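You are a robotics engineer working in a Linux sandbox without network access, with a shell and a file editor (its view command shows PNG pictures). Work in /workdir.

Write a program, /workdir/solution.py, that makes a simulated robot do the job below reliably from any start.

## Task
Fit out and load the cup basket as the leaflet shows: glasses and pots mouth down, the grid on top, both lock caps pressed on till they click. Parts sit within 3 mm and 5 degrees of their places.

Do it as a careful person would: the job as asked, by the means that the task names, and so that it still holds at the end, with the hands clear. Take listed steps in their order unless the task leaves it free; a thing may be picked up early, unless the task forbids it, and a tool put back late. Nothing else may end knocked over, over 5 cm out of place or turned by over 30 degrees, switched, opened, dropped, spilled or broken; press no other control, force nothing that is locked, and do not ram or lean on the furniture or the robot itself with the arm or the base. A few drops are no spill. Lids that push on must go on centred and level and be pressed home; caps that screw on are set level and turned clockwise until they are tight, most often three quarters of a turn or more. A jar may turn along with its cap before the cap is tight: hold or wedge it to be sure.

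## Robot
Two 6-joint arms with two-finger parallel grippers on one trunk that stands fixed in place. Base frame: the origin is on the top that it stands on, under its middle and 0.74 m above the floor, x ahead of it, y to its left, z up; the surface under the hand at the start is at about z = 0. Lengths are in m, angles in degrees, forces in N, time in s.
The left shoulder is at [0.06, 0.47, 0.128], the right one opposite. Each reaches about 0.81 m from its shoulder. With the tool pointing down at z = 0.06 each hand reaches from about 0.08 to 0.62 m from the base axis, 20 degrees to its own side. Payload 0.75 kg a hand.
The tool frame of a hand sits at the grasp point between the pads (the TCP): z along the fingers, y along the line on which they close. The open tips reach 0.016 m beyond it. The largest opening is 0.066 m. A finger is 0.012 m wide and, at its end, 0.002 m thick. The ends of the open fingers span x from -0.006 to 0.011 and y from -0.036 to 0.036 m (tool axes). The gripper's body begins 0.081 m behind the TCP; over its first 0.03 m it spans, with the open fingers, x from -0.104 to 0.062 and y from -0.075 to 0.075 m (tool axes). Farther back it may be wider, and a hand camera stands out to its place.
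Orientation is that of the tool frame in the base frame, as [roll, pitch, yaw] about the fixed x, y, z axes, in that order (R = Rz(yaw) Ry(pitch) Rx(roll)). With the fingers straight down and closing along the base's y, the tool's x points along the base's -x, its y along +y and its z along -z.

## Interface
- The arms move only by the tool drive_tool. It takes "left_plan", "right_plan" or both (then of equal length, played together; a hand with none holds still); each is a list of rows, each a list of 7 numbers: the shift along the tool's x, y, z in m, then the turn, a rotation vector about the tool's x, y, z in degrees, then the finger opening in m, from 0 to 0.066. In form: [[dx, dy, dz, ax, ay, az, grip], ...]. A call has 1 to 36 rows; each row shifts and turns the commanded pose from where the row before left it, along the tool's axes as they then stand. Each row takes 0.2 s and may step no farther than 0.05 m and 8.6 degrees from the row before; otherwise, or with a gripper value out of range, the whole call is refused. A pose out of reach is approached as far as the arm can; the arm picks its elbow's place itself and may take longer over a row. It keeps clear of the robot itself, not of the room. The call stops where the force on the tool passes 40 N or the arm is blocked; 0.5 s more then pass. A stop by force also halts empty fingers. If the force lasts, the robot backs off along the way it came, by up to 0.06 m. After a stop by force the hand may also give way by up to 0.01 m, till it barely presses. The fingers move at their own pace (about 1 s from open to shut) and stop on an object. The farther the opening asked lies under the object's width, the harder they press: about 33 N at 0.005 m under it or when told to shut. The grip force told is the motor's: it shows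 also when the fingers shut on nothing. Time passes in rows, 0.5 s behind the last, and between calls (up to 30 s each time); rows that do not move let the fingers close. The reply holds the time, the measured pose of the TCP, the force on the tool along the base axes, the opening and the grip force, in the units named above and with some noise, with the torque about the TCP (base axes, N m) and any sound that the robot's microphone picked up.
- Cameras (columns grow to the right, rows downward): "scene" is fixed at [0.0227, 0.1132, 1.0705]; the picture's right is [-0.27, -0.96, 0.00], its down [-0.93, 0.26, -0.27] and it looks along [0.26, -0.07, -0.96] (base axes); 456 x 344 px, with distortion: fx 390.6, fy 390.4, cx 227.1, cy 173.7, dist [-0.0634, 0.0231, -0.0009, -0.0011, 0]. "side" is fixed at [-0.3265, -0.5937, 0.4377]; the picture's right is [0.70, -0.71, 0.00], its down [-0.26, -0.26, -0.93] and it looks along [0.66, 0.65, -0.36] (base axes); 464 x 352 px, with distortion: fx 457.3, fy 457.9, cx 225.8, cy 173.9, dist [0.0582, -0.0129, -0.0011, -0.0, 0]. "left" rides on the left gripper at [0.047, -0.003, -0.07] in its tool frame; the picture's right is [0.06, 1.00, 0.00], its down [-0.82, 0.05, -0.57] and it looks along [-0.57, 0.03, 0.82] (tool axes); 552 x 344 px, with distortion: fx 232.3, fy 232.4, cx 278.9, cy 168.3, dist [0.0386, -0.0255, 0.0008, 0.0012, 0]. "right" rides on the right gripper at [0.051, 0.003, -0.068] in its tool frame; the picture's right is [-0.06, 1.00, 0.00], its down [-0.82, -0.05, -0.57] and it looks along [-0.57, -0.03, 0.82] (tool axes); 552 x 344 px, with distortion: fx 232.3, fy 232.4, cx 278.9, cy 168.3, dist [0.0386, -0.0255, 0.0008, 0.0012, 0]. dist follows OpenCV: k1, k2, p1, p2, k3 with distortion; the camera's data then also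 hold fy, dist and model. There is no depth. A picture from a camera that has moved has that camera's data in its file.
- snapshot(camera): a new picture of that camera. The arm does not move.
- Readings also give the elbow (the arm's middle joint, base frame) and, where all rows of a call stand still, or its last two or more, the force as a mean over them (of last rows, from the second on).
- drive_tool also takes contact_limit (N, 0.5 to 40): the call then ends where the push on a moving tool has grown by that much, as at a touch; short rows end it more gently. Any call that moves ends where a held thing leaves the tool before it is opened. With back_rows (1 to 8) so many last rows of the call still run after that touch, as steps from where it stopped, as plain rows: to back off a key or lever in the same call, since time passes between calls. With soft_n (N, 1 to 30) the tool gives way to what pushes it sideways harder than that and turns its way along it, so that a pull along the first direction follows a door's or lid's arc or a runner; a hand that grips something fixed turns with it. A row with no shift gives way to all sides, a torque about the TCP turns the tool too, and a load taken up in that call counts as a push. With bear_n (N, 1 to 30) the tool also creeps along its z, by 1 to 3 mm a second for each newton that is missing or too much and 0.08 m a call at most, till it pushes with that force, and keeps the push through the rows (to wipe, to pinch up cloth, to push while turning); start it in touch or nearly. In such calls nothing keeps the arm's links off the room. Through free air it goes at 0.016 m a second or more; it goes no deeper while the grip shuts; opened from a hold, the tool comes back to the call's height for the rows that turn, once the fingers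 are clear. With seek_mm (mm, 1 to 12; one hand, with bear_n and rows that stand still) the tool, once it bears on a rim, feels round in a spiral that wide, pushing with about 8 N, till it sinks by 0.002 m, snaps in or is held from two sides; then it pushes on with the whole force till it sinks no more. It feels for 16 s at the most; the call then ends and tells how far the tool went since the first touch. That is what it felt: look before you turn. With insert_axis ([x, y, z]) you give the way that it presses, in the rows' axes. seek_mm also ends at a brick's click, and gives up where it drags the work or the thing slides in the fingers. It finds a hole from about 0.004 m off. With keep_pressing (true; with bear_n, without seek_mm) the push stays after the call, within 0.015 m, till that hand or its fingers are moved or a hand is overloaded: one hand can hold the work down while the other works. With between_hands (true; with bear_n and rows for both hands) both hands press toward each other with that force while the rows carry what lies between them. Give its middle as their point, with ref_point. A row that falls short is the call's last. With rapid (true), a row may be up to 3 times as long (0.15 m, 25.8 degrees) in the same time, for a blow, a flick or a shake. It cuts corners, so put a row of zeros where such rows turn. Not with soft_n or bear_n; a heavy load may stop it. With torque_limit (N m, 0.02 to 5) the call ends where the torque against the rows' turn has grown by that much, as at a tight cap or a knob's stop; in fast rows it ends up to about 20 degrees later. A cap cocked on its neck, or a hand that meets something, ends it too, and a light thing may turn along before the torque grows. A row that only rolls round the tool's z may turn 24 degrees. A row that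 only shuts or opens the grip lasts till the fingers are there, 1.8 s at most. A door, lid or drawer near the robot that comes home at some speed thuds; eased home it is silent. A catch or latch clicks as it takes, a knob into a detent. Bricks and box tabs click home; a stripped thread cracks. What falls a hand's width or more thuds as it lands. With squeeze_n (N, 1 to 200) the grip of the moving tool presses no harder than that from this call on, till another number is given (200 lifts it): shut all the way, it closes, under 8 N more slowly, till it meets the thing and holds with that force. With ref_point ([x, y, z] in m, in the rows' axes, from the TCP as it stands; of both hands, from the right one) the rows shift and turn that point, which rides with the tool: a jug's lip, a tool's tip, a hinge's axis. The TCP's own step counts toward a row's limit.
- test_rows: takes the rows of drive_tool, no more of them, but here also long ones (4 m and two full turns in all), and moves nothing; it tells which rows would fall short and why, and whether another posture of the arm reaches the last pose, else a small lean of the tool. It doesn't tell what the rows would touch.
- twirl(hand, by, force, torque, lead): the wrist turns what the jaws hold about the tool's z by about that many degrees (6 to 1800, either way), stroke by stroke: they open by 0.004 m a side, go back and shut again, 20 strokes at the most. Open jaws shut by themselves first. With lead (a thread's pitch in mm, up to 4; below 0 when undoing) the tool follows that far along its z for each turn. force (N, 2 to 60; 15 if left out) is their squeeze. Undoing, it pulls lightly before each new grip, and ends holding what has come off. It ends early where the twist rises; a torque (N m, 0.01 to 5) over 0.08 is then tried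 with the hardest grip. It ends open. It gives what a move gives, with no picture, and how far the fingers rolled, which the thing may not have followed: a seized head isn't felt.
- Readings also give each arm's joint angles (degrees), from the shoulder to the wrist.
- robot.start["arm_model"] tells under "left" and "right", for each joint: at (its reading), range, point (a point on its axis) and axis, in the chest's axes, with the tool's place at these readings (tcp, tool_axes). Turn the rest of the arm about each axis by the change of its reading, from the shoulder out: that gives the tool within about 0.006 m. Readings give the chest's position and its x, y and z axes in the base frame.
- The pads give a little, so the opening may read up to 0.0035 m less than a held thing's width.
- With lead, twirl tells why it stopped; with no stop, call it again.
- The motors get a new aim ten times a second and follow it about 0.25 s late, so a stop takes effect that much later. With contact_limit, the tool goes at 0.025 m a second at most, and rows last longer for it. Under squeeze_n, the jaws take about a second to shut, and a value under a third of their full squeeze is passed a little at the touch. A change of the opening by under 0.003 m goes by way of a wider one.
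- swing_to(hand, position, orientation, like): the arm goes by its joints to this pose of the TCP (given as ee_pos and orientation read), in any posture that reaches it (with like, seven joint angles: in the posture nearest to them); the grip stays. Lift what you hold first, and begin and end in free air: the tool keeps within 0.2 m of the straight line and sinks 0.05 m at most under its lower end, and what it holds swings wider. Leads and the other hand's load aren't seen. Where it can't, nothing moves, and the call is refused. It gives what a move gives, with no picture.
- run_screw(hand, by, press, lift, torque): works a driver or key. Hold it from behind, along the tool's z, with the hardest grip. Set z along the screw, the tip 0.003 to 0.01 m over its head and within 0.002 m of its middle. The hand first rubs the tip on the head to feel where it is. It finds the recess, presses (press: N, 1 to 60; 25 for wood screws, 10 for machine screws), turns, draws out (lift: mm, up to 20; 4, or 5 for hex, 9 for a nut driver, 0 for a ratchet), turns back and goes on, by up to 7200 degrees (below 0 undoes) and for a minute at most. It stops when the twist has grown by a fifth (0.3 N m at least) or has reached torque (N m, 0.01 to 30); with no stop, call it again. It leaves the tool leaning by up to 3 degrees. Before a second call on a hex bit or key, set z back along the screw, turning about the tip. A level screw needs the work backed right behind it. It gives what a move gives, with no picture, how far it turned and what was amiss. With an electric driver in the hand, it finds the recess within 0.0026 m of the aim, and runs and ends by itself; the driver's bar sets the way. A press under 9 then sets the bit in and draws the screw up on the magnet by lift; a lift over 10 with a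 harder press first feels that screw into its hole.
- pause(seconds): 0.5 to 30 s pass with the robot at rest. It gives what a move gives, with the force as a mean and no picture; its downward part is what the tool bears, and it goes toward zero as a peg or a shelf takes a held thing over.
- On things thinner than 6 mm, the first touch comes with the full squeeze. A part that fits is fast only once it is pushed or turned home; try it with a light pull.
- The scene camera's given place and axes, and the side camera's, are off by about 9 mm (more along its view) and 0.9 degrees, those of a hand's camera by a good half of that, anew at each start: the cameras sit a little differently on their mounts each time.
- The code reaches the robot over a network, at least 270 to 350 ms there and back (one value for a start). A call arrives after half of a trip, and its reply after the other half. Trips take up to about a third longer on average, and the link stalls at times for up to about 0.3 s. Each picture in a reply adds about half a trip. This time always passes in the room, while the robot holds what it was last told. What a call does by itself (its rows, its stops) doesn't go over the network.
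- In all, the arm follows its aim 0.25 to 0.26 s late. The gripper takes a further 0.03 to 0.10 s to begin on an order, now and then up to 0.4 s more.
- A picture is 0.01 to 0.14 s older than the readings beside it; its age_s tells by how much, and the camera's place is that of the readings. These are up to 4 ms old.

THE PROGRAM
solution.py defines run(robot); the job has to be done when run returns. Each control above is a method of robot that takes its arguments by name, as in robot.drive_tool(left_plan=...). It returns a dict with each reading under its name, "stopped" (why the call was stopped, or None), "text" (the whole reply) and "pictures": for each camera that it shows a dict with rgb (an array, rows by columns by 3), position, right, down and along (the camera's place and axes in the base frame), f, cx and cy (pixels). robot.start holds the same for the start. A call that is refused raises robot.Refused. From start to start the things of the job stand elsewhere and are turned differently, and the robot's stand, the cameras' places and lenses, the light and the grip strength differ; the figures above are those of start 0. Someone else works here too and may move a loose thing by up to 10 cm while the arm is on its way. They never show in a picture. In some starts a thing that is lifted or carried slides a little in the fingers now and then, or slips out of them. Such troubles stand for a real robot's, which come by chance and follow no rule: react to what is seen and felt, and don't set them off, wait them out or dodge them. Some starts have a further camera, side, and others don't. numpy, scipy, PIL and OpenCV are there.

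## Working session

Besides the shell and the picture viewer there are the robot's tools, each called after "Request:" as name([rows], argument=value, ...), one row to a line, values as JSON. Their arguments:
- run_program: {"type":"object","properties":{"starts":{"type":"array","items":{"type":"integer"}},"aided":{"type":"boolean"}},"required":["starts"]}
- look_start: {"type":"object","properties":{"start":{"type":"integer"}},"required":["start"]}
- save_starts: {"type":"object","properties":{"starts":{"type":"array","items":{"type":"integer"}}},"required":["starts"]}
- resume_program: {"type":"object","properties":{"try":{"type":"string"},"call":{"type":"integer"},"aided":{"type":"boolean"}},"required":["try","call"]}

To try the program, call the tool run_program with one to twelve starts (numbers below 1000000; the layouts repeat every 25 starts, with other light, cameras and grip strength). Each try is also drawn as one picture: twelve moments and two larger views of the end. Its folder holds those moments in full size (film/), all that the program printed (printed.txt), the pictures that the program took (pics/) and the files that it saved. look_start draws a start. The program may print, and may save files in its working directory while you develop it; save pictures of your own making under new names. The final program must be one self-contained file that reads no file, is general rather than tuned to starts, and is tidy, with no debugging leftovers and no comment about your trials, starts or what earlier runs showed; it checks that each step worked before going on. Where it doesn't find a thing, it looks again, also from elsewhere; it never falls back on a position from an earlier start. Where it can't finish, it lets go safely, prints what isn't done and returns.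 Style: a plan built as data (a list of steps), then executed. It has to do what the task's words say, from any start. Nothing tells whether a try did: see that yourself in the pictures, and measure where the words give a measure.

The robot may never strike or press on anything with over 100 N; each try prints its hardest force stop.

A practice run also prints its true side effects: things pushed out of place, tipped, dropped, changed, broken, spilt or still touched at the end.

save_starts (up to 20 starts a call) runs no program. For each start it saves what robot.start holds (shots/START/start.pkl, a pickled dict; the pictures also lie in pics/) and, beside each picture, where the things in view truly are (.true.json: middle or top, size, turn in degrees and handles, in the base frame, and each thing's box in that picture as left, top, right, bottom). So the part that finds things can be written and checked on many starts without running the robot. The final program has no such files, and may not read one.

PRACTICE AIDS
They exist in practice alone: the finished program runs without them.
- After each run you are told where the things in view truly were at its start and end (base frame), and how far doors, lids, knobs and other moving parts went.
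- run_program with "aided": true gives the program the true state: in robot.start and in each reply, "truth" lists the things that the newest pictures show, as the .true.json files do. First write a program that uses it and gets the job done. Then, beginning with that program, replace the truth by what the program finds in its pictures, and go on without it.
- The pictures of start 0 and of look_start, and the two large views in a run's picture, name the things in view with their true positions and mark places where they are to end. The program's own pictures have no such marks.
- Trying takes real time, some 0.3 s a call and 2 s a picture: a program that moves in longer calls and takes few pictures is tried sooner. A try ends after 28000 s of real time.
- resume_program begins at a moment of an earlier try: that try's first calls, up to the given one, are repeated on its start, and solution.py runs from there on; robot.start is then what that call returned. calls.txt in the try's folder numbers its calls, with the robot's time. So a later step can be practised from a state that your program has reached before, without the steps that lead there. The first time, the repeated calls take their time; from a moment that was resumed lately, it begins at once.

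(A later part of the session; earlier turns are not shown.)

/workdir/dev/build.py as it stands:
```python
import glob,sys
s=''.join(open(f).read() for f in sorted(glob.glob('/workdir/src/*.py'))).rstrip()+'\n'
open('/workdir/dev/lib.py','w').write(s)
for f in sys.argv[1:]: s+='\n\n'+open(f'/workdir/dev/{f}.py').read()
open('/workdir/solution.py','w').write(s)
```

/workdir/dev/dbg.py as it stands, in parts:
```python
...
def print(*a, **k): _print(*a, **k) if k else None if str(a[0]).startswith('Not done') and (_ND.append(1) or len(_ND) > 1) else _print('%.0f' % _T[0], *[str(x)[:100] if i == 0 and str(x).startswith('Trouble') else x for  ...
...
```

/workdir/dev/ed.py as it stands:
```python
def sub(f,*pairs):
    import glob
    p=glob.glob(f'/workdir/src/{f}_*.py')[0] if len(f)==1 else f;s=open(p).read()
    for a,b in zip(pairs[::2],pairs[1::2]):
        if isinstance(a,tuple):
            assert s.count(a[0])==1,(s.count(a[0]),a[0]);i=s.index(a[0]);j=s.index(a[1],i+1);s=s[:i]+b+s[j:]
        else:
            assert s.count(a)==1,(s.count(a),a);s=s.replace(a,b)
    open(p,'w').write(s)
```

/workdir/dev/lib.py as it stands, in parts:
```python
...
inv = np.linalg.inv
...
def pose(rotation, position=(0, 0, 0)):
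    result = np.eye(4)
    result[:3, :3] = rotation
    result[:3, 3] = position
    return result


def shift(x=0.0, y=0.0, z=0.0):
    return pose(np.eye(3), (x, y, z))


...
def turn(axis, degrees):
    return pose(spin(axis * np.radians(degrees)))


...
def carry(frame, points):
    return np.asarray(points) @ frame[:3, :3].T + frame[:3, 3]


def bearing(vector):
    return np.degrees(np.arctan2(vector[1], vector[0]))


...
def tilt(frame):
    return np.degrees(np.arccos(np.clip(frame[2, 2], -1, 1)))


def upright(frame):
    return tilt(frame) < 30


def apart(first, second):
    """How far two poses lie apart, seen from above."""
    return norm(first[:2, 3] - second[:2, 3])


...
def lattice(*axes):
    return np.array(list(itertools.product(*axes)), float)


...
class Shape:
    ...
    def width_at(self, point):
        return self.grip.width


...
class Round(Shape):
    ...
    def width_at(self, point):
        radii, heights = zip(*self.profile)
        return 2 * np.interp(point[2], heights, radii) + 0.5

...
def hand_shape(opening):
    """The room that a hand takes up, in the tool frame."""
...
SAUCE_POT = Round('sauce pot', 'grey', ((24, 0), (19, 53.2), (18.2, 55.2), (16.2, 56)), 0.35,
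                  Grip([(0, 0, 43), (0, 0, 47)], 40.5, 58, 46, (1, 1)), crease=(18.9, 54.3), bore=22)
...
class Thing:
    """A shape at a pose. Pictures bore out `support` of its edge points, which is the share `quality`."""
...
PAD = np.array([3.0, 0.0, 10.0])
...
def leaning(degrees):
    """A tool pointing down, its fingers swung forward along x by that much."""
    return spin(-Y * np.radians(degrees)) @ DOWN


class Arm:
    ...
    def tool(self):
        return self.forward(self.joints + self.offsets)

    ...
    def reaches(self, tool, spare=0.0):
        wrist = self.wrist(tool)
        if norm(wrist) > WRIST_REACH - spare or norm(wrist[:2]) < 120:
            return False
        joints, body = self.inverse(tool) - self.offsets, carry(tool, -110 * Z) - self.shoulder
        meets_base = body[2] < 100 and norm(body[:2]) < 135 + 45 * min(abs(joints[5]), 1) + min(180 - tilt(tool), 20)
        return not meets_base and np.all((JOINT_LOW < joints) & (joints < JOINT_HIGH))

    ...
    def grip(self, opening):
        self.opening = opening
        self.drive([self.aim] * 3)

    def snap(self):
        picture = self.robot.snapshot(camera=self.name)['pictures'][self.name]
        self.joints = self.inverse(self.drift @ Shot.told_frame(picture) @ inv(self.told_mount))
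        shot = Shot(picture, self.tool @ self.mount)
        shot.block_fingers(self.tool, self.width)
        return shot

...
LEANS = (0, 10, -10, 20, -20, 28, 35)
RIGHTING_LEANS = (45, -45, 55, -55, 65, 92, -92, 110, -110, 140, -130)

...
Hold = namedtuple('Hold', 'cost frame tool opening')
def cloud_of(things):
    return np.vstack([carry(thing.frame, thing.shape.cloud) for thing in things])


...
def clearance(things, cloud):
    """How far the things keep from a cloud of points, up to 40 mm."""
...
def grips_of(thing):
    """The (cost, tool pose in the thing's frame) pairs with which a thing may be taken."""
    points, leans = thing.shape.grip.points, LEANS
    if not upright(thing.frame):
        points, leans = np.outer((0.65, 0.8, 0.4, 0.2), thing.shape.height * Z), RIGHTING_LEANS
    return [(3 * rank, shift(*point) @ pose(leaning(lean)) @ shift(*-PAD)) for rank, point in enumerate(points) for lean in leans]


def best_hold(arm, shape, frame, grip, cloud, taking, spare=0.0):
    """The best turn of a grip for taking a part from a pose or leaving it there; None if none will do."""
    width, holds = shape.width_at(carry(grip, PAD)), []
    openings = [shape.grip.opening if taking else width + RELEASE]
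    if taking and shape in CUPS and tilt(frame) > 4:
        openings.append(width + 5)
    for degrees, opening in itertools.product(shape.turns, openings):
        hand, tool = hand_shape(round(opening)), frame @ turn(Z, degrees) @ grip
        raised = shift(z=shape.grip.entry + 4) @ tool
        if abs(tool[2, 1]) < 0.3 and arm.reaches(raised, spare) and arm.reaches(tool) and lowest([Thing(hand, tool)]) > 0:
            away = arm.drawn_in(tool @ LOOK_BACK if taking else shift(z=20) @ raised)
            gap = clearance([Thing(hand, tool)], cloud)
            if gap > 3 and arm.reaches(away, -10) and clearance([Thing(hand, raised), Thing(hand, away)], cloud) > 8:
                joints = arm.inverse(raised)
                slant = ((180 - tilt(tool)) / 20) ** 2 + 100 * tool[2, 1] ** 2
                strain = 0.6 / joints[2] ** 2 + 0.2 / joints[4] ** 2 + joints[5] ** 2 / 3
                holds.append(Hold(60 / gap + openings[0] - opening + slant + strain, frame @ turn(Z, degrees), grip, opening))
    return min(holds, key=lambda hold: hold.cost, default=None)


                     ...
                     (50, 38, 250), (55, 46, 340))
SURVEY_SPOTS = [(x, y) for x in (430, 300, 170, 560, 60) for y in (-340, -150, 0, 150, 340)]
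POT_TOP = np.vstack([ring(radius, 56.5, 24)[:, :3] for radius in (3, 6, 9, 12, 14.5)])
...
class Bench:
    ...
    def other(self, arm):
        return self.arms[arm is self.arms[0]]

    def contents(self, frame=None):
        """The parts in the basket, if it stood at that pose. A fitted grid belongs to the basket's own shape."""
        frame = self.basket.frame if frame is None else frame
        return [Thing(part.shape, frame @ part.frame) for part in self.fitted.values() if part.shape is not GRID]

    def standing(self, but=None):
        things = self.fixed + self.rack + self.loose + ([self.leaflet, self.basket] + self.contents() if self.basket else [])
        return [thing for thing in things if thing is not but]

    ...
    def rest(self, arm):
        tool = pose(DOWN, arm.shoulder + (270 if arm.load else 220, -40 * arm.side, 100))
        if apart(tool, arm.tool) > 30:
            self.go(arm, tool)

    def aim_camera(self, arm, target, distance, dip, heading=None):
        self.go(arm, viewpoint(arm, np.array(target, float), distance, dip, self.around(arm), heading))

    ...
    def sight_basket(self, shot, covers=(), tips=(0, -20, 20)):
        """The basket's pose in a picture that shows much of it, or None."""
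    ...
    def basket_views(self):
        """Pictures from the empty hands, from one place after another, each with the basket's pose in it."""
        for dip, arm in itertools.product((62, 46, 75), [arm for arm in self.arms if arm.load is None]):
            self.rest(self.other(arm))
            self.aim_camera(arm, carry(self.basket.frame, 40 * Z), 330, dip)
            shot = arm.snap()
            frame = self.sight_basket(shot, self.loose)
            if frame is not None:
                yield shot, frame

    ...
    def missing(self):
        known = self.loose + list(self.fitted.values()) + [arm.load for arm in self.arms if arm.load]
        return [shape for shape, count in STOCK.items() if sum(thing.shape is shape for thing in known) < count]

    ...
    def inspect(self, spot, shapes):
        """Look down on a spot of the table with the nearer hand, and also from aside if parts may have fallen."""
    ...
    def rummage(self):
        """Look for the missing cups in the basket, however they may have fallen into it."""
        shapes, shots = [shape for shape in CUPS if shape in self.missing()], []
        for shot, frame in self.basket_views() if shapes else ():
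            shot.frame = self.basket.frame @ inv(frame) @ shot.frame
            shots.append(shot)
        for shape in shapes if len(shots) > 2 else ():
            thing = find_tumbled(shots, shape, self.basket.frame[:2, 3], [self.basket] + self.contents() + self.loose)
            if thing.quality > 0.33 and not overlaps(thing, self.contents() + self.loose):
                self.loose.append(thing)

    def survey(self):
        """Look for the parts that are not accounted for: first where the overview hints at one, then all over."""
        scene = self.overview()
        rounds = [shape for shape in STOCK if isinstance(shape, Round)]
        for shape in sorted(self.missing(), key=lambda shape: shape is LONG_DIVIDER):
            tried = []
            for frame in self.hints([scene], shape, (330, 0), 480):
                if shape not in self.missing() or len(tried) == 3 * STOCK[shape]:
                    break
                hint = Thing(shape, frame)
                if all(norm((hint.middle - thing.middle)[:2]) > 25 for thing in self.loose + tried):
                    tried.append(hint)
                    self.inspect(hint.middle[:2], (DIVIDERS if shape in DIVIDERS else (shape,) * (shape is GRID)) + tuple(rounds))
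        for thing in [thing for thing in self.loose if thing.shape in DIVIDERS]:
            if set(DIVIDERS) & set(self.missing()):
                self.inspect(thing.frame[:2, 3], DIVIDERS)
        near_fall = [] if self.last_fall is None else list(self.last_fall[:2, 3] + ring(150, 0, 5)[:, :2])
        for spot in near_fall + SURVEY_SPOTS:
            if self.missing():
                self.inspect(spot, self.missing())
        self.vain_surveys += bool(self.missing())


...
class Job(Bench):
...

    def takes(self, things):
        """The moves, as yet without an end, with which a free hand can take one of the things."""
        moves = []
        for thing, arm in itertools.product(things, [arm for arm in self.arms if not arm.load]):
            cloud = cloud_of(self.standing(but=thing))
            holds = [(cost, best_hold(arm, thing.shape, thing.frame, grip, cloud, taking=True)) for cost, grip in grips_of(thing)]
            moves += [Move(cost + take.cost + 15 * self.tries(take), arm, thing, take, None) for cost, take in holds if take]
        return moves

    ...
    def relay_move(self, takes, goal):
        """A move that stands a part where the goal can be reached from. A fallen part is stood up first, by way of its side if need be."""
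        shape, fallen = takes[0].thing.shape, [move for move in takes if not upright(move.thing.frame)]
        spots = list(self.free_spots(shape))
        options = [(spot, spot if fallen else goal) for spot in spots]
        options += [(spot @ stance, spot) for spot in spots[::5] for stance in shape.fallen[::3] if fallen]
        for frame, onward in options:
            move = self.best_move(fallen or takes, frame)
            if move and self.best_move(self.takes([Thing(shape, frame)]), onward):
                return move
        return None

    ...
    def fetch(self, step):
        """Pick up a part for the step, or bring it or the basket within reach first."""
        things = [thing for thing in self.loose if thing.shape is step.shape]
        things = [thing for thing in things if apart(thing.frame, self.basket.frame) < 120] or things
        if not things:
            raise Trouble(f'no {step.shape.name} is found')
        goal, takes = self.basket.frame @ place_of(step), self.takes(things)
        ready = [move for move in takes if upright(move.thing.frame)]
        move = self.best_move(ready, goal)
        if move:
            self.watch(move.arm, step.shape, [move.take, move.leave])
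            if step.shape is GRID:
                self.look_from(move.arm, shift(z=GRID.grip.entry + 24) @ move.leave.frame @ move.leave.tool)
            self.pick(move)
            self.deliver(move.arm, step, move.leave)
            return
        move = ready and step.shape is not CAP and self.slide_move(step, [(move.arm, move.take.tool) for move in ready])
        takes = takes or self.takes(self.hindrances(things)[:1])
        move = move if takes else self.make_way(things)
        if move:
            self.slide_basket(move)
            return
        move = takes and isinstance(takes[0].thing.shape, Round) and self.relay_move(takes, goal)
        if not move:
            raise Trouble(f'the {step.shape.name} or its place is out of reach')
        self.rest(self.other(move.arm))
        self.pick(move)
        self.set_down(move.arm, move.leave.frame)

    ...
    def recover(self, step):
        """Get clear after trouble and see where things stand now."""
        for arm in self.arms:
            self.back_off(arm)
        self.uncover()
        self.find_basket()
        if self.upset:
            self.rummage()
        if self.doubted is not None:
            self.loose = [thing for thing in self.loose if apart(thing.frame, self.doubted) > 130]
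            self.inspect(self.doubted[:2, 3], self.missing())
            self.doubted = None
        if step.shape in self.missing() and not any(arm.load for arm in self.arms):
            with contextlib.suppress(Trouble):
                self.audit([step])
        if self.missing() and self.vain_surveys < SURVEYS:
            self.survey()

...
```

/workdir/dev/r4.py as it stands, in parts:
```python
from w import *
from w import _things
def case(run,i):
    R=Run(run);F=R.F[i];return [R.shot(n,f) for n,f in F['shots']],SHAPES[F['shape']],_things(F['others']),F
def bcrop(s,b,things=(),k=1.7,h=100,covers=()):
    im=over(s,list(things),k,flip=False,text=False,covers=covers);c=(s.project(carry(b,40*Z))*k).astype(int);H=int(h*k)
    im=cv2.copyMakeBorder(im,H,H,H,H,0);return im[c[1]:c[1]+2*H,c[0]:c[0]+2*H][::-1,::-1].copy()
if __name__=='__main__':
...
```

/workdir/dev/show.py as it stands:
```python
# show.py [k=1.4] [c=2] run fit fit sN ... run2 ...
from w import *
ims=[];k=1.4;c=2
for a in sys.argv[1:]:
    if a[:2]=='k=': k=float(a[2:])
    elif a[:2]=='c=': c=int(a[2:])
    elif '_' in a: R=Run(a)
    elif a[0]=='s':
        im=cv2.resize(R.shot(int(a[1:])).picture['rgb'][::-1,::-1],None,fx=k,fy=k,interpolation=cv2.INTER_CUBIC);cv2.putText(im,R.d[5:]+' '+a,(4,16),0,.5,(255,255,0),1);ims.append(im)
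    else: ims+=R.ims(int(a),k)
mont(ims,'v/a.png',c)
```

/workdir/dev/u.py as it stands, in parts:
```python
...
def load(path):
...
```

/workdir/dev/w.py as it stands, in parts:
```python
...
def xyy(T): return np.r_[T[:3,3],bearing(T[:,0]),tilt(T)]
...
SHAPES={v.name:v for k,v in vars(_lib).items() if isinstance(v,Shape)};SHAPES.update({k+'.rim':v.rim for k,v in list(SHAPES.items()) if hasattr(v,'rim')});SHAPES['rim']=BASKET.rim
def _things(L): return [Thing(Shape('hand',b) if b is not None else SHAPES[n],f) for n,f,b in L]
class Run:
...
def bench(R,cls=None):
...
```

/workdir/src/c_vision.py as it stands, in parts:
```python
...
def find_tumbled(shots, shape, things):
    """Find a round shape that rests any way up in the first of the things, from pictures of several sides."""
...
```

View /workdir/v/a.png

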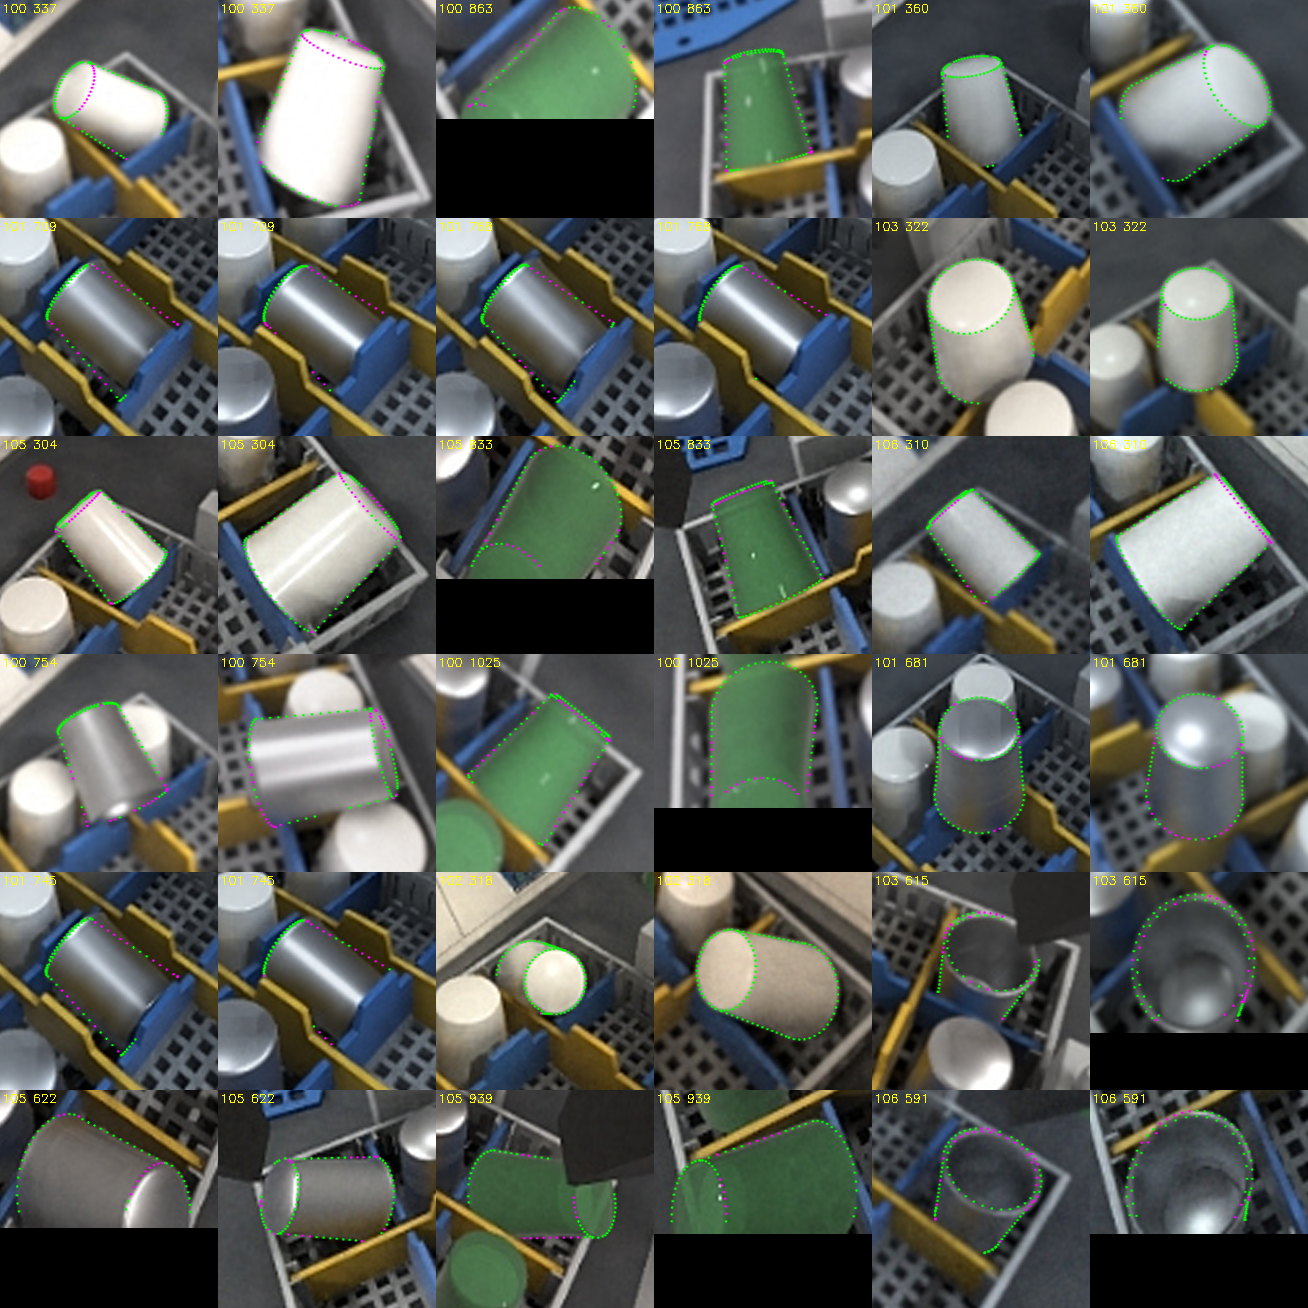

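```bash
cd /workdir && awk '$1+0>=1440 && $1+0<=1466' runs/034_start101/log.txt | grep -v "track_mesh\|sight" | cut -c1-160; echo; awk '$1+0>=1745 && $1+0<=1845' runs/034_start100/log.txt | grep -v "track_mesh\|sight\|presence" | cut -c1-160 | awk '!/creep/ || ($1>1768 && $1<1777)'; echo; ./lg 034_start105 1160 1183 150
```

```text
1440     fit#689 grasp sauce pot[240] 73/94 [ 0.7  0.2 -0.3  6.7  1.6  0. ]
1440     presence sauce pot 0.65
1444      creep right [ 0.2 -0.5 -0.9  3.6  2.7  1.5] F [ 0.9 -0.2  2.2] trim [-0.  0.  0.  0. -0. -0.]
1444    settle right [ 0.2 -0.5 -0.9  3.6  2.7  1.5] F [ 0.9 -0.2  2.2]
1444     fit#690 grasp sauce pot[240] 68/94 sauce pot[241] 46/93 [-0.3 -0.4  1.   2.5  0.2 -0.4]
1444     fit#691 grasp sauce pot[241] 60/93 [-0.   0.3  0.  -0.3 -0.2  0. ]
1444     presence sauce pot 0.67
1446      creep right [-0.2 -0.1  0.7 -1.3  2.9  0.7] F [-2.5  0.7 -1.6] trim [-0.  0.  0.  0. -0. -0.]
1446    settle right [-0.2 -0.1  0.7 -1.3  2.9  0.7] F [-2.5  0.7 -1.6]
1448      creep right [ 0.  -0.9 -0.6 -0.9  2.7 -4.9] F [0.7 0.2 2.4] trim [-0.  0.  0.  0. -0. -0.]
1448    settle right [ 0.  -0.9 -0.6 -0.9  2.7 -4.9] F [0.7 0.2 2.4]
1450    grip right 0 39.1 F [-1.6 -0.1  1.7]
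1452      creep right [-0.6 -0.4 -1.2 -1.5  2.   2.4] F [ 0.5 -0.2 -3.3] trim [-0.  0.  0.  0. -0. -0.]
1452    go right [348.1 -18.1 132.8] [59. 49. 54. -4. 75. 22.]
1457     fit#695 found_near basket[242] 229/277 sauce pot[242] 38/71 sauce pot[243] 34/51 [ -0.2   0.3   0.2  -2.   -2.2   6.5  -0.6   0.7   2.4 -25.4 -27.1  -0
1457     fit#696 found_near basket[242] 231/284 sauce pot[242] 35/71 sauce pot[243] 32/51 [ -0.2   0.3   0.2  -1.3  -1.4   6.5   1.    0.8   1.1 -20.7  54.7   0
1462      creep right [-10.4  30.8   2.   21.9   0.6  37.3] F [-4.2  2.7  2.2] trim [-0.  0.  0.  0. -0. -0.]
1465      creep right [-9.3 21.9  0.4 14.8  6.3 32.7] F [-7.8 -2.5  0.3] trim [-12.   -0.7   1.   -6.7   0.9  -4.3]
1465 TROUBLE something is in the way of the right hand

1745    go left [312.4 257.8 200.4] [-16.  92. 109. -45.  71.  95.]
1748   pick right shot glass [ 379.2 -223.6    1.    45.     0.5] lean 28 at [ 0.  0. 46.] cost 15.7
1748    go right [ 319.5 -246.1  163.1] [ 40.  97. 115.   3.  44.  -7.]
1750     fit#889 grasp shot glass[284] 74/99 [ 0.2  0.2  0.9 -1.7 -2.9  0.1]
1753    settle right [-0.4  1.  -0.1 -1.3  0.2 -3.9] F [-3.  -2.4 -0.4]
1753     fit#890 grasp shot glass[284] 68/98 shot glass[285] 60/78 [-0.5  0.3  0.9  1.6 -2.5 -0.4]
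1753     fit#891 grasp shot glass[285] 59/78 [ 0.1  0.1 -0.   0.2  0.1 -0. ]
1755    settle right [-0.5  0.8  0.9 -1.8  2.7 -2.1] F [ 2.9  2.4 -1.7]
1758    settle right [-0.5 -0.5  0.   1.3  0.2  2.9] F [0.4 1.1 2.6]
1760    grip right 0 36.5 F [-1.1 -0.4  6. ]
1762    go right [249.6 139.7 133. ] [ 77.  32.  29. -16.  70.  35.]
1767     fit#895 found_near basket[286] 24/40 shot glass[286] 58/75 shot glass[287] 61/93 [-0.3 -1.1  0.5  1.5  3.1 -2.6  0.5 -0.1 -0.5  4.3  6.7 -0. ]
1767     fit#896 found_near basket[286] 24/40 shot glass[286] 58/75 shot glass[287] 62/93 [ -0.3  -1.1   0.5   1.2   2.8  -2.5  -1.   -0.1   1.    4.8 -12.6   0
1770      creep right [ -0.3   4.1   9.8  15.2 -10.    4.3] F [-0.9 -1.6 -0.7] trim [-0.  0.  0.  0. -0.  0.]
1772      creep right [  0.    5.    6.6   7.7 -13.9   5.3] F [-1.1  0.2  8.2] trim [-1.  -4.4  2.1 -2.8 -0.5  0.8]
1773      creep right [  0.1   5.2   6.5   7.8 -15.6   7.2] F [-1.1  3.1 11.1] trim [-3.5 -7.   3.4 -1.9  0.9 -0.4]
1775      creep right [  0.    5.1   6.5   6.3 -13.9   8. ] F [-1.   1.  10.4] trim [ -6.1 -10.1   3.5  -0.7   3.7  -1.4]
1776      creep right [  0.    4.9   6.4   7.7 -12.1   7. ] F [-1.8  0.8 12.2] trim [ -8.7 -12.    5.1   0.2   5.   -1.6]
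1776 TROUBLE something is in the way of the right hand
1779    go right [ 330.  -430.1  228. ] [ 8. 95. 96.  0. 89.  8.]
1784    go left [246.8 132.2 276. ] [-61.  80.  72.   0.  87.  -1.]
1787    go left [247.9 132.1 275.3] [-61.  80.  72.   0.  87.  -1.]
1789    go left [217.7 185.1 242.3] [-61. 102. 104.   0.  62.  -1.]
1791    go left [264.4 103.2 285.2] [-61.  67.  53.   0. 101.  -1.]
1794 TUMBLED #909 shot glass [289, 290, 291] q 0.62 [-70.6 -64.5  41.6] tilt 54
1794 STEP shot glass (-68, -64, 5.0, 0) cpu 376
1794    go left [312.6 258.2 200.4] [-16.  92. 109. -45.  71.  95.]
1812    go right [250.5 139.2 133.5] [72. 37. 38.  1. 61. -2.]
1818     fit#913 found_near basket[292] 36/37 shot glass[292] 41/77 shot glass[293] 48/85 [ -0.2  -1.4   0.5   2.5  -1.   -4.1   0.9  -0.1  -0.8  25.7 -96.6   0
1818     fit#914 found_near basket[292] 37/39 shot glass[292] 52/73 shot glass[293] 55/91 [ -0.3  -1.4   0.4  -0.8  -0.1  -2.9   0.1  -0.2  -0.2  26.4 -44.5   0
1830    settle right [ 13.5   1.3 -10.   -2.9  -6.3  -3.8] F [-3.4 -8.7  7.5]
1830     fit#918 found_near basket[294] 27/31 shot glass[294] 26/74 shot glass[295] 53/78 [ -0.4  -1.   -0.1   3.3   0.3  -1.9   0.5   0.4  -3.9  18.1 -44.1  -0
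1830     fit#919 found_near basket[294] 27/28 shot glass[294] 32/74 shot glass[295] 58/79 [ -0.4  -0.9   0.1   1.3   0.6  -1.5  -0.5   0.3   0.7   6.1 -15.4  -0
1830 TROUBLE the place of the shot glass is out of reach
1834    go right [ 330.  -430.1  228. ] [ 8. 95. 96.  0. 89.  8.]
1840    go left [246.8 132.7 275.5] [-61.  81.  73.   0.  87.  -1.]
1842 STEP shot glass (-68, -64, 5.0, 0) cpu 377
1842 RELAY right [ 379.2 -223.6    1. ]
1842    go left [280.  429.7 228. ] [-10. 104. 104.   0.  91. -10.]

1163   pick right cream pot [110.  60.   2.  45.   0.] lean 0 at [ 0.  0. 43.] cost 14.4
1163    go right [ 94.4  79.8 175. ] [ 86.  27.   5.   0. 111.  41.]
1169     fit#549 grasp cream pot[209] 81/95 [ 0.5 -1.2 -5.5 -7.1  2.5 -0. ]
1169     presence cream pot 0.62
1172    settle right [ 0.3  1.7 -1.3 -1.2 -4.4 -0.3] F [-0.5 -0.1  1.3]
1172     fit#550 grasp cream pot[209] 81/95 cream pot[210] 86/94 [-1.2 -1.   1.8 -1.6 -2.3 -0.1]
1172     fit#551 grasp cream pot[210] 86/94 [-0.   0.   0.1  0.  -0.1 -0. ]
1172     presence cream pot 0.70
1174    settle right [ 0.7 -0.5  1.9  6.2  4.7 -0.7] F [ 0.7  0.4 -3.3]
1176    settle right [ 0.1 -0.3 -1.2  0.8 -0.4 -0.3] F [-0.3 -0.3  2.2]
1178    grip right 0 39.6 F [-0.6 -5.5  2.2]
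1181    go right [365.5 -47.8 130.4] [54. 43. 45.  0. 89. 11.]
1181 TROUBLE the right arm has no free way
```

```bash
cd /workdir && ./lg 034_start101 1430 1440 | grep -v fit; ./py dev/show.py k=1.2 c=2 034_start101 s241 s240 695
```

```text
1430     presence sauce pot 0.11
1430 TROUBLE a sauce pot is not made out in its place
1430 STEP sauce pot (0, 0, 5.0, 0) cpu 308
1430    go right [ 280.  -426.7  228.2] [ 10. 104. 104.   0.  91.  10.]
1435    go left [259.1 138.  219.6] [-59.  95. 104.  -1.  45.   1.]
1436   pick right sauce pot [ 518.5 -394.9    0.3   90.     0.1] lean 10 at [ 0.  0. 47.] cost 22.0
1436    go right [ 493.7 -414.9  175.8] [  2.  64.  69.  10.  84. -89.]
1440     presence sauce pot 0.65
```

View /workdir/v/a.png

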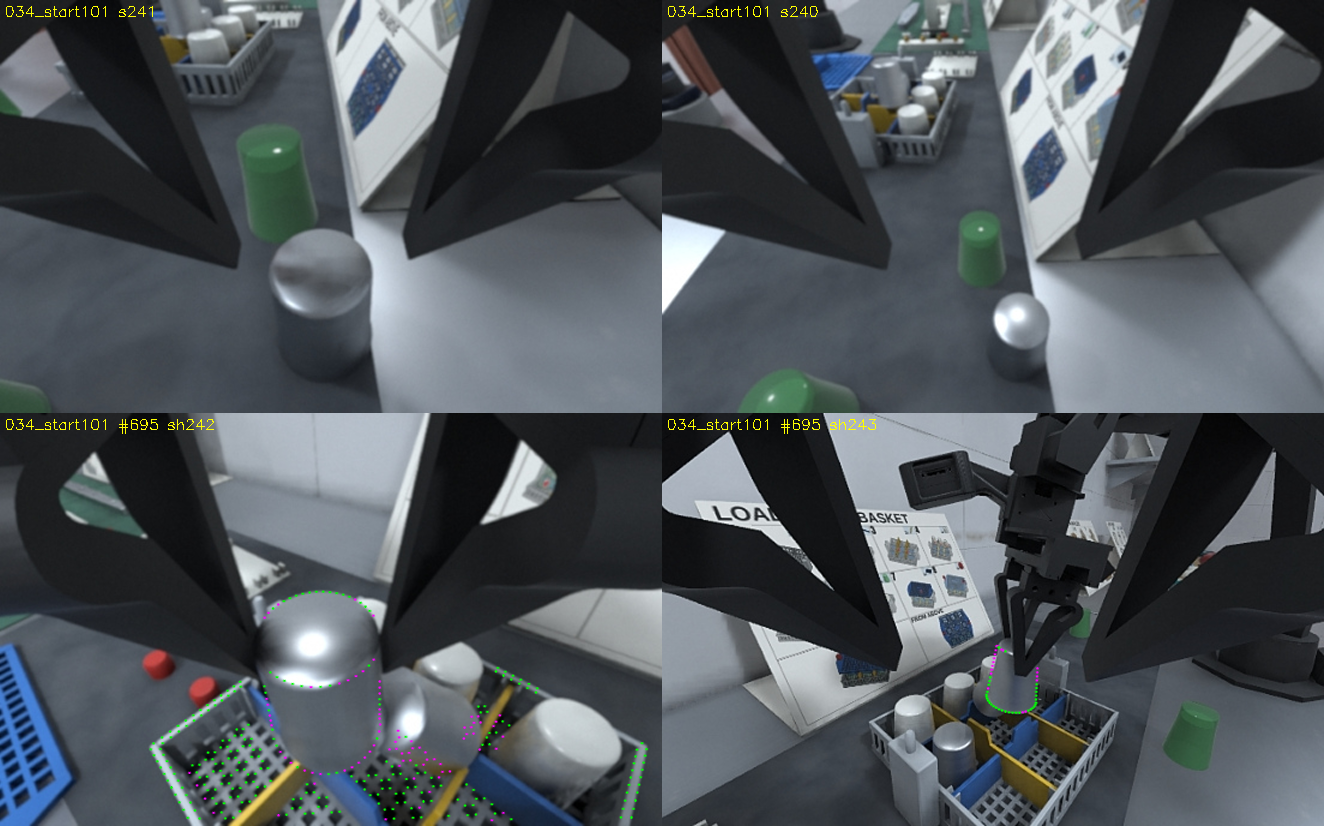

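```bash
cd /workdir && cat > dev/e1.py <<'E'
from ed import sub
sub('g',("        if self.upset:\n            self.rummage()","        if step.shape in self.missing() and not any"),'''        doubts = [] if self.doubted is None else [self.doubted]
        self.loose = [thing for thing in self.loose if all(apart(thing.frame, doubt) > 130 for doubt in doubts)]
        if self.upset:
            self.rummage()
        for doubt in doubts if self.missing() else ():
            self.inspect(doubt[:2, 3], self.missing())
        self.doubted = None
''')
sub('f',("        for dip, arm in itertools.product((62, 46, 75)","            shot = arm.snap()\n            frame = self.sight_basket(shot, self.loose)"),'''        target = carry(self.basket.frame, 40 * Z)
        for (dip, aside), arm in itertools.product(BASKET_VIEWS, [arm for arm in self.arms if arm.load is None]):
            self.rest(self.other(arm))
            self.aim_camera(arm, target, 330, dip, bearing(target - arm.shoulder) + aside * arm.side if aside else None)
''',"SURVEY_SPOTS =","# Dip of the views into the basket, and how far aside of the line from the shoulder.\nBASKET_VIEWS = ((62, 0), (46, -25), (60, 40))\nSURVEY_SPOTS =",
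("            thing = find_tumbled(","    def survey"),'''            thing = find_tumbled(shots, shape, [self.basket] + self.contents() + self.loose)
            if thing and thing.quality > 0.22:
                self.loose.append(thing)

''')
E
./py dev/e1.py && python3 dev/build.py dbg t6 && cat > dev/r7.py <<'E'
from r4 import *
C=[(100,337),(100,754),(100,863),(100,1025),(101,360),(101,681),(101,709),(102,318),(103,322),(103,615),(105,304),(105,622),(105,833),(105,939),(106,310),(106,591)]
def job(run,i):
    R=Run(f'034_start{run}');F=R.F[i];others=_things(F['others']);J=bench(R);J.basket=others[0];b=J.basket.frame
    for k,t in enumerate(others[1:]):
        if apart(t.frame,b)<110: J.fitted[k]=Thing(t.shape,inv(b)@t.frame)
        else: J.loose.append(t)
    th=Thing(SHAPES[F['shape']],pickle.load(open(f'dev/tumb_{run}_{i}.pkl','rb')));J.loose.append(th);return J,th
from w import _things
if __name__=='__main__':
  for run,i in C:
    J,th=job(run,i);t=time.time();T=J.takes([th])
    m=T and not upright(th.frame) and J.relay_move(T,None)
    print(run,i,'tilt %.0f'%tilt(th.frame),len(T),'%.1fs'%(time.time()-t),m and (m.arm.name,'%.0f'%m.cost,xyy(m.leave.frame).round(),round(180-tilt(m.take.tool)),'abs',round(180-tilt(m.take.frame@m.take.tool)),carry(m.take.tool,PAD).round(),round(m.take.opening)))
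E
./py dev/r7.py
```

```text
100 337 tilt 49 5 1.3s ('right', '29', array([110.,   0.,   2., 150.,   0.]), 45, 'abs', 9, array([ 0.,  0., 46.]), 58)
100 754 tilt 67 16 1.3s ('right', '27', array([110.,   0.,   2., 150.,   0.]), 45, 'abs', 23, array([ 0.,  0., 45.]), 58)
100 863 tilt 60 3 1.3s ('left', '56', array([ 110.,    0.,    2., -120.,    0.]), 55, 'abs', 11, array([ 0.,  0., 49.]), 42)
100 1025 tilt 54 12 1.5s ('left', '45', array([ 110.,    0.,    2., -120.,    0.]), 55, 'abs', 13, array([ 0.,  0., 49.]), 58)
101 360 tilt 30 14 0.2s False
101 681 tilt 1 22 0.2s False
101 709 tilt 81 0 0.4s []
102 318 tilt 50 2 0.9s ('right', '38', array([171.,   0.,  26., 180.,  95.]), 92, 'abs', 43, array([ 0.,  0., 38.]), 46)
103 322 tilt 0 16 0.3s False
103 615 tilt 179 2 1.4s ('right', '34', array([ 172., -120.,   26.,  180.,   95.]), 140, 'abs', 39, array([ 0.,  0., 11.]), 58)
105 304 tilt 54 9 1.3s ('right', '31', array([140.,  90.,   2.,  90.,   0.]), 45, 'abs', 9, array([ 0.,  0., 46.]), 58)
105 622 tilt 50 26 1.6s ('left', '20', array([110.,  60.,   2.,  60.,   0.]), 45, 'abs', 6, array([ 0.,  0., 45.]), 58)
105 833 tilt 53 12 1.3s ('left', '32', array([110.,  60.,   2.,  60.,   0.]), 45, 'abs', 15, array([ 0.,  0., 49.]), 58)
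105 939 tilt 48 19 1.6s ('left', '28', array([ 110.,   60.,    2., -105.,    0.]), 45, 'abs', 4, array([ 0.,  0., 49.]), 58)
106 310 tilt 61 12 1.3s ('right', '39', array([170., -60.,   2.,  45.,   0.]), 45, 'abs', 20, array([ 0.,  0., 38.]), 46)
106 591 tilt 180 4 1.8s ('right', '45', array([170., -58.,  26.,  90.,  95.]), 130, 'abs', 50, array([ 0.,  0., 11.]), 58)
```

```bash
cd /workdir && cat > dev/r8.py <<'E'
from r7 import *
for run,i in ((101,709),(101,768),(102,318),(100,863),(103,615)):
    J,th=job(run,i);cloud=cloud_of(J.standing(but=th));out=[]
    fine=np.vstack([carry(t.frame,lattice(*[np.linspace(a,b,1+int(np.ceil((b-a)/4))) for a,b in zip(*box)])) if not isinstance(t.shape,Round) else cloud_of([t]) for t in [J.basket]+J.contents() for box in t.shape.boxes])
    for arm in J.arms:
      for sh in (.8,.65,.4,.2):
        for lean in range(-170,180,10):
          for deg in th.shape.turns:
            for short in (0,3):
              p=sh*th.shape.height*Z;tool=th.frame@turn(Z,deg)@shift(*p)@pose(leaning(lean))@shift(*-PAD-short*Z)
              if abs(tool[2,1])<.3 and tool[2,2]<-.5 and arm.reaches(tool) and arm.reaches(shift(z=50)@tool):
                h=[Thing(hand_shape(round(th.shape.width_at(p)+5)),tool)];out.append((round(clearance(h,cloud),1),round(clearance(h,fine),1),arm.name,sh,lean,short,round(180-tilt(tool))))
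    print(run,i,len(out));[print('  ',*o) for o in sorted(out)[::-1][:5]]
E
./py dev/r8.py
```

```text
101 709 608
   -1.7 -5.4 right 0.65 -90 3 18
   -1.8 -5.4 right 0.65 -80 3 15
   -1.8 -5.6 right 0.65 80 3 15
   -1.8 -6.6 right 0.8 80 0 15
   -1.8 -6.6 right 0.8 -80 0 15
101 768 625
   -1.3 -5.9 right 0.8 80 3 15
   -1.3 -5.9 right 0.8 -80 3 15
   -1.6 -5.6 right 0.65 -80 3 15
   -1.7 -6.3 right 0.8 90 3 17
   -1.9 -5.5 right 0.65 80 3 15
102 318 430
   5.7 5.0 right 0.8 100 3 50
   5.5 4.3 right 0.65 80 3 31
   5.5 3.9 right 0.65 90 3 41
   5.4 5.4 right 0.8 90 3 41
   4.8 4.5 right 0.65 70 3 21
100 863 632
   6.1 1.7 left 0.8 60 3 10
   6.1 1.7 left 0.8 -50 3 14
   6.1 1.7 left 0.8 -60 3 10
   5.9 1.7 left 0.8 50 3 14
   5.2 1.7 left 0.8 70 3 14
103 615 2444
   10.4 8.9 right 0.2 170 3 9
   10.1 9.3 right 0.2 170 3 9
   10.1 9.1 right 0.2 -170 3 9
   9.9 8.8 right 0.2 -170 3 9
   9.7 8.9 right 0.2 170 3 11
```

```bash
cd /workdir && cat > dev/e1.py <<'E'
from ed import sub
sub('e',"RIGHTING_LEANS = (45, -45, 55, -55, 65, 92, -92, 110, -110, 140, -130)","RIGHTING_LEANS = (35, 45, -45, 55, -55, 65, 80, -80, 92, -92, 110, -110, 125, -130, 140)",
("    points, leans = thing.shape.grip.points, LEANS","def best_hold"),'''    points, leans, shortfalls = thing.shape.grip.points, LEANS, (0,)
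    if not upright(thing.frame):
        points, leans, shortfalls = np.outer((0.65, 0.8, 0.4, 0.2), thing.shape.height * Z), RIGHTING_LEANS, (0, 2.5)
    return [(3 * rank + 4 * short, shift(*point) @ pose(leaning(lean)) @ shift(*-PAD - short * Z))
            for (rank, point), lean, short in itertools.product(enumerate(points), leans, shortfalls)]


''',"def best_hold(arm, shape, frame, grip, cloud, taking, spare=0.0):","def best_hold(arm, shape, frame, grip, cloud, taking, spare=0.0, room=3.0):",
"if gap > 3 and arm","if gap > room and arm","Hold(60 / gap + ","Hold(60 / (gap + 3 - room) + ")
sub('g',"    def takes(self, things):","    def takes(self, things, room=3.0):",
"            holds = [(cost, best_hold(arm, thing.shape, thing.frame, grip, cloud, taking=True)) for cost, grip in grips_of(thing)]",
"            holds = [(cost, best_hold(arm, thing.shape, thing.frame, grip, cloud, taking=True, room=room))\n                     for cost, grip in grips_of(thing)]",
"        move = takes and isinstance(takes[0]","        takes = takes or self.takes([thing for thing in things if not upright(thing.frame)], room=-3)\n        move = takes and isinstance(takes[0]",
"        options = [(spot, spot if fallen else goal) for spot in spots]\n        options += [(spot @ stance, spot) for spot in spots[::5] for stance in shape.fallen[::3] if fallen]\n",
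"""        options = [(spot, goal) for spot in spots]
        if fallen:
            options = [(spot @ stance, spot) for stances in ([shift()], shape.fallen[::3]) for spot in spots[::3] for stance in stances]
""")
E
./py dev/e1.py && python3 dev/build.py dbg t6 && sed -i 's/T=J.takes(\[th\])$/T=J.takes([th]) or J.takes([th],-3)/' dev/r7.py && ./py dev/r7.py; cat > dev/r9.py <<'E'
from r4 import *
for run,i,add in ((105,738,0),(100,754,1),(106,591,1),(101,360,1),(105,939,1)):
    shots,shape,others,F=case(f'034_start{run}',i);b=others[0].frame
    if add: others.append(Thing(shape,pickle.load(open(f'dev/tumb_{run}_{i}.pkl','rb'))))
    t=time.time();th=find_tumbled(shots,SAUCE_POT,others)
    print(run,i,'%.0fs'%(time.time()-t),th and (th.quality,carry(inv(b),th.middle),tilt(th.frame)))
E
./py dev/r9.py
```

```text
100 337 tilt 49 24 2.0s ('right', '29', array([110.,   0.,   2., 150.,   0.]), 45, 'abs', 9, array([ 0.,  0., 46.]), 58)
100 754 tilt 67 55 2.0s ('right', '25', array([110.,   0.,   2., 165.,   0.]), 35, 'abs', 33, array([ 0.,  0., 45.]), 58)
100 863 tilt 60 9 2.0s ('left', '56', array([ 110.,    0.,    2., -120.,    0.]), 55, 'abs', 11, array([ 0.,  0., 49.]), 42)
100 1025 tilt 54 33 2.2s ('left', '44', array([110.,   0.,   2., 180.,   0.]), 35, 'abs', 22, array([-1.,  0., 51.]), 58)
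101 360 tilt 30 14 0.2s False
101 681 tilt 1 22 0.2s False
101 709 tilt 81 42 3.4s ('right', '68', array([110.,   0.,   2., 180.,   0.]), 65, 'abs', 22, array([-2.,  0., 23.]), 58)
102 318 tilt 50 11 1.6s ('right', '60', array([230.,   0.,   2., -30.,   0.]), 65, 'abs', 16, array([-2.,  0., 39.]), 46)
103 322 tilt 0 16 0.3s False
103 615 tilt 179 7 3.3s ('right', '34', array([ 172., -120.,   26.,  180.,   95.]), 140, 'abs', 39, array([ 0.,  0., 11.]), 58)
105 304 tilt 54 24 1.9s ('right', '31', array([140.,  90.,   2.,  90.,   0.]), 45, 'abs', 9, array([ 0.,  0., 46.]), 58)
105 622 tilt 50 69 2.5s ('left', '19', array([ 110.,   60.,    2., -120.,    0.]), 35, 'abs', 15, array([ 0.,  0., 45.]), 58)
105 833 tilt 53 36 2.2s ('left', '32', array([110.,  60.,   2.,  60.,   0.]), 45, 'abs', 15, array([ 0.,  0., 49.]), 58)
105 939 tilt 48 51 2.8s ('left', '23', array([ 110.,   60.,    2., -135.,    0.]), 35, 'abs', 15, array([ 0.,  0., 49.]), 58)
106 310 tilt 61 36 2.0s ('right', '39', array([170., -60.,   2.,  45.,   0.]), 45, 'abs', 20, array([ 0.,  0., 38.]), 46)
106 591 tilt 180 10 4.3s ('right', '45', array([170., -58.,  26.,  90.,  95.]), 130, 'abs', 50, array([ 0.,  0., 11.]), 58)
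105 738 11s (np.float64(0.13539807671075174), array([-42.86,  92.27,   6.24]), np.float64(140.23127582136914))
100 754 10s (np.float64(0.21341590199336302), array([35.05, 82.63, 24.34]), np.float64(119.6008515129866))
106 591 11s (np.float64(0.35680732010912325), array([36.79, 85.09, 21.78]), np.float64(125.71430784669614))
101 360 10s (np.float64(0.12403727343495177), array([33.35, 91.91,  6.51]), np.float64(130.67608918158783))
105 939 12s (np.float64(0.09835667232028508), array([34.88, 88.71, 14.77]), np.float64(59.20753875752867))
```

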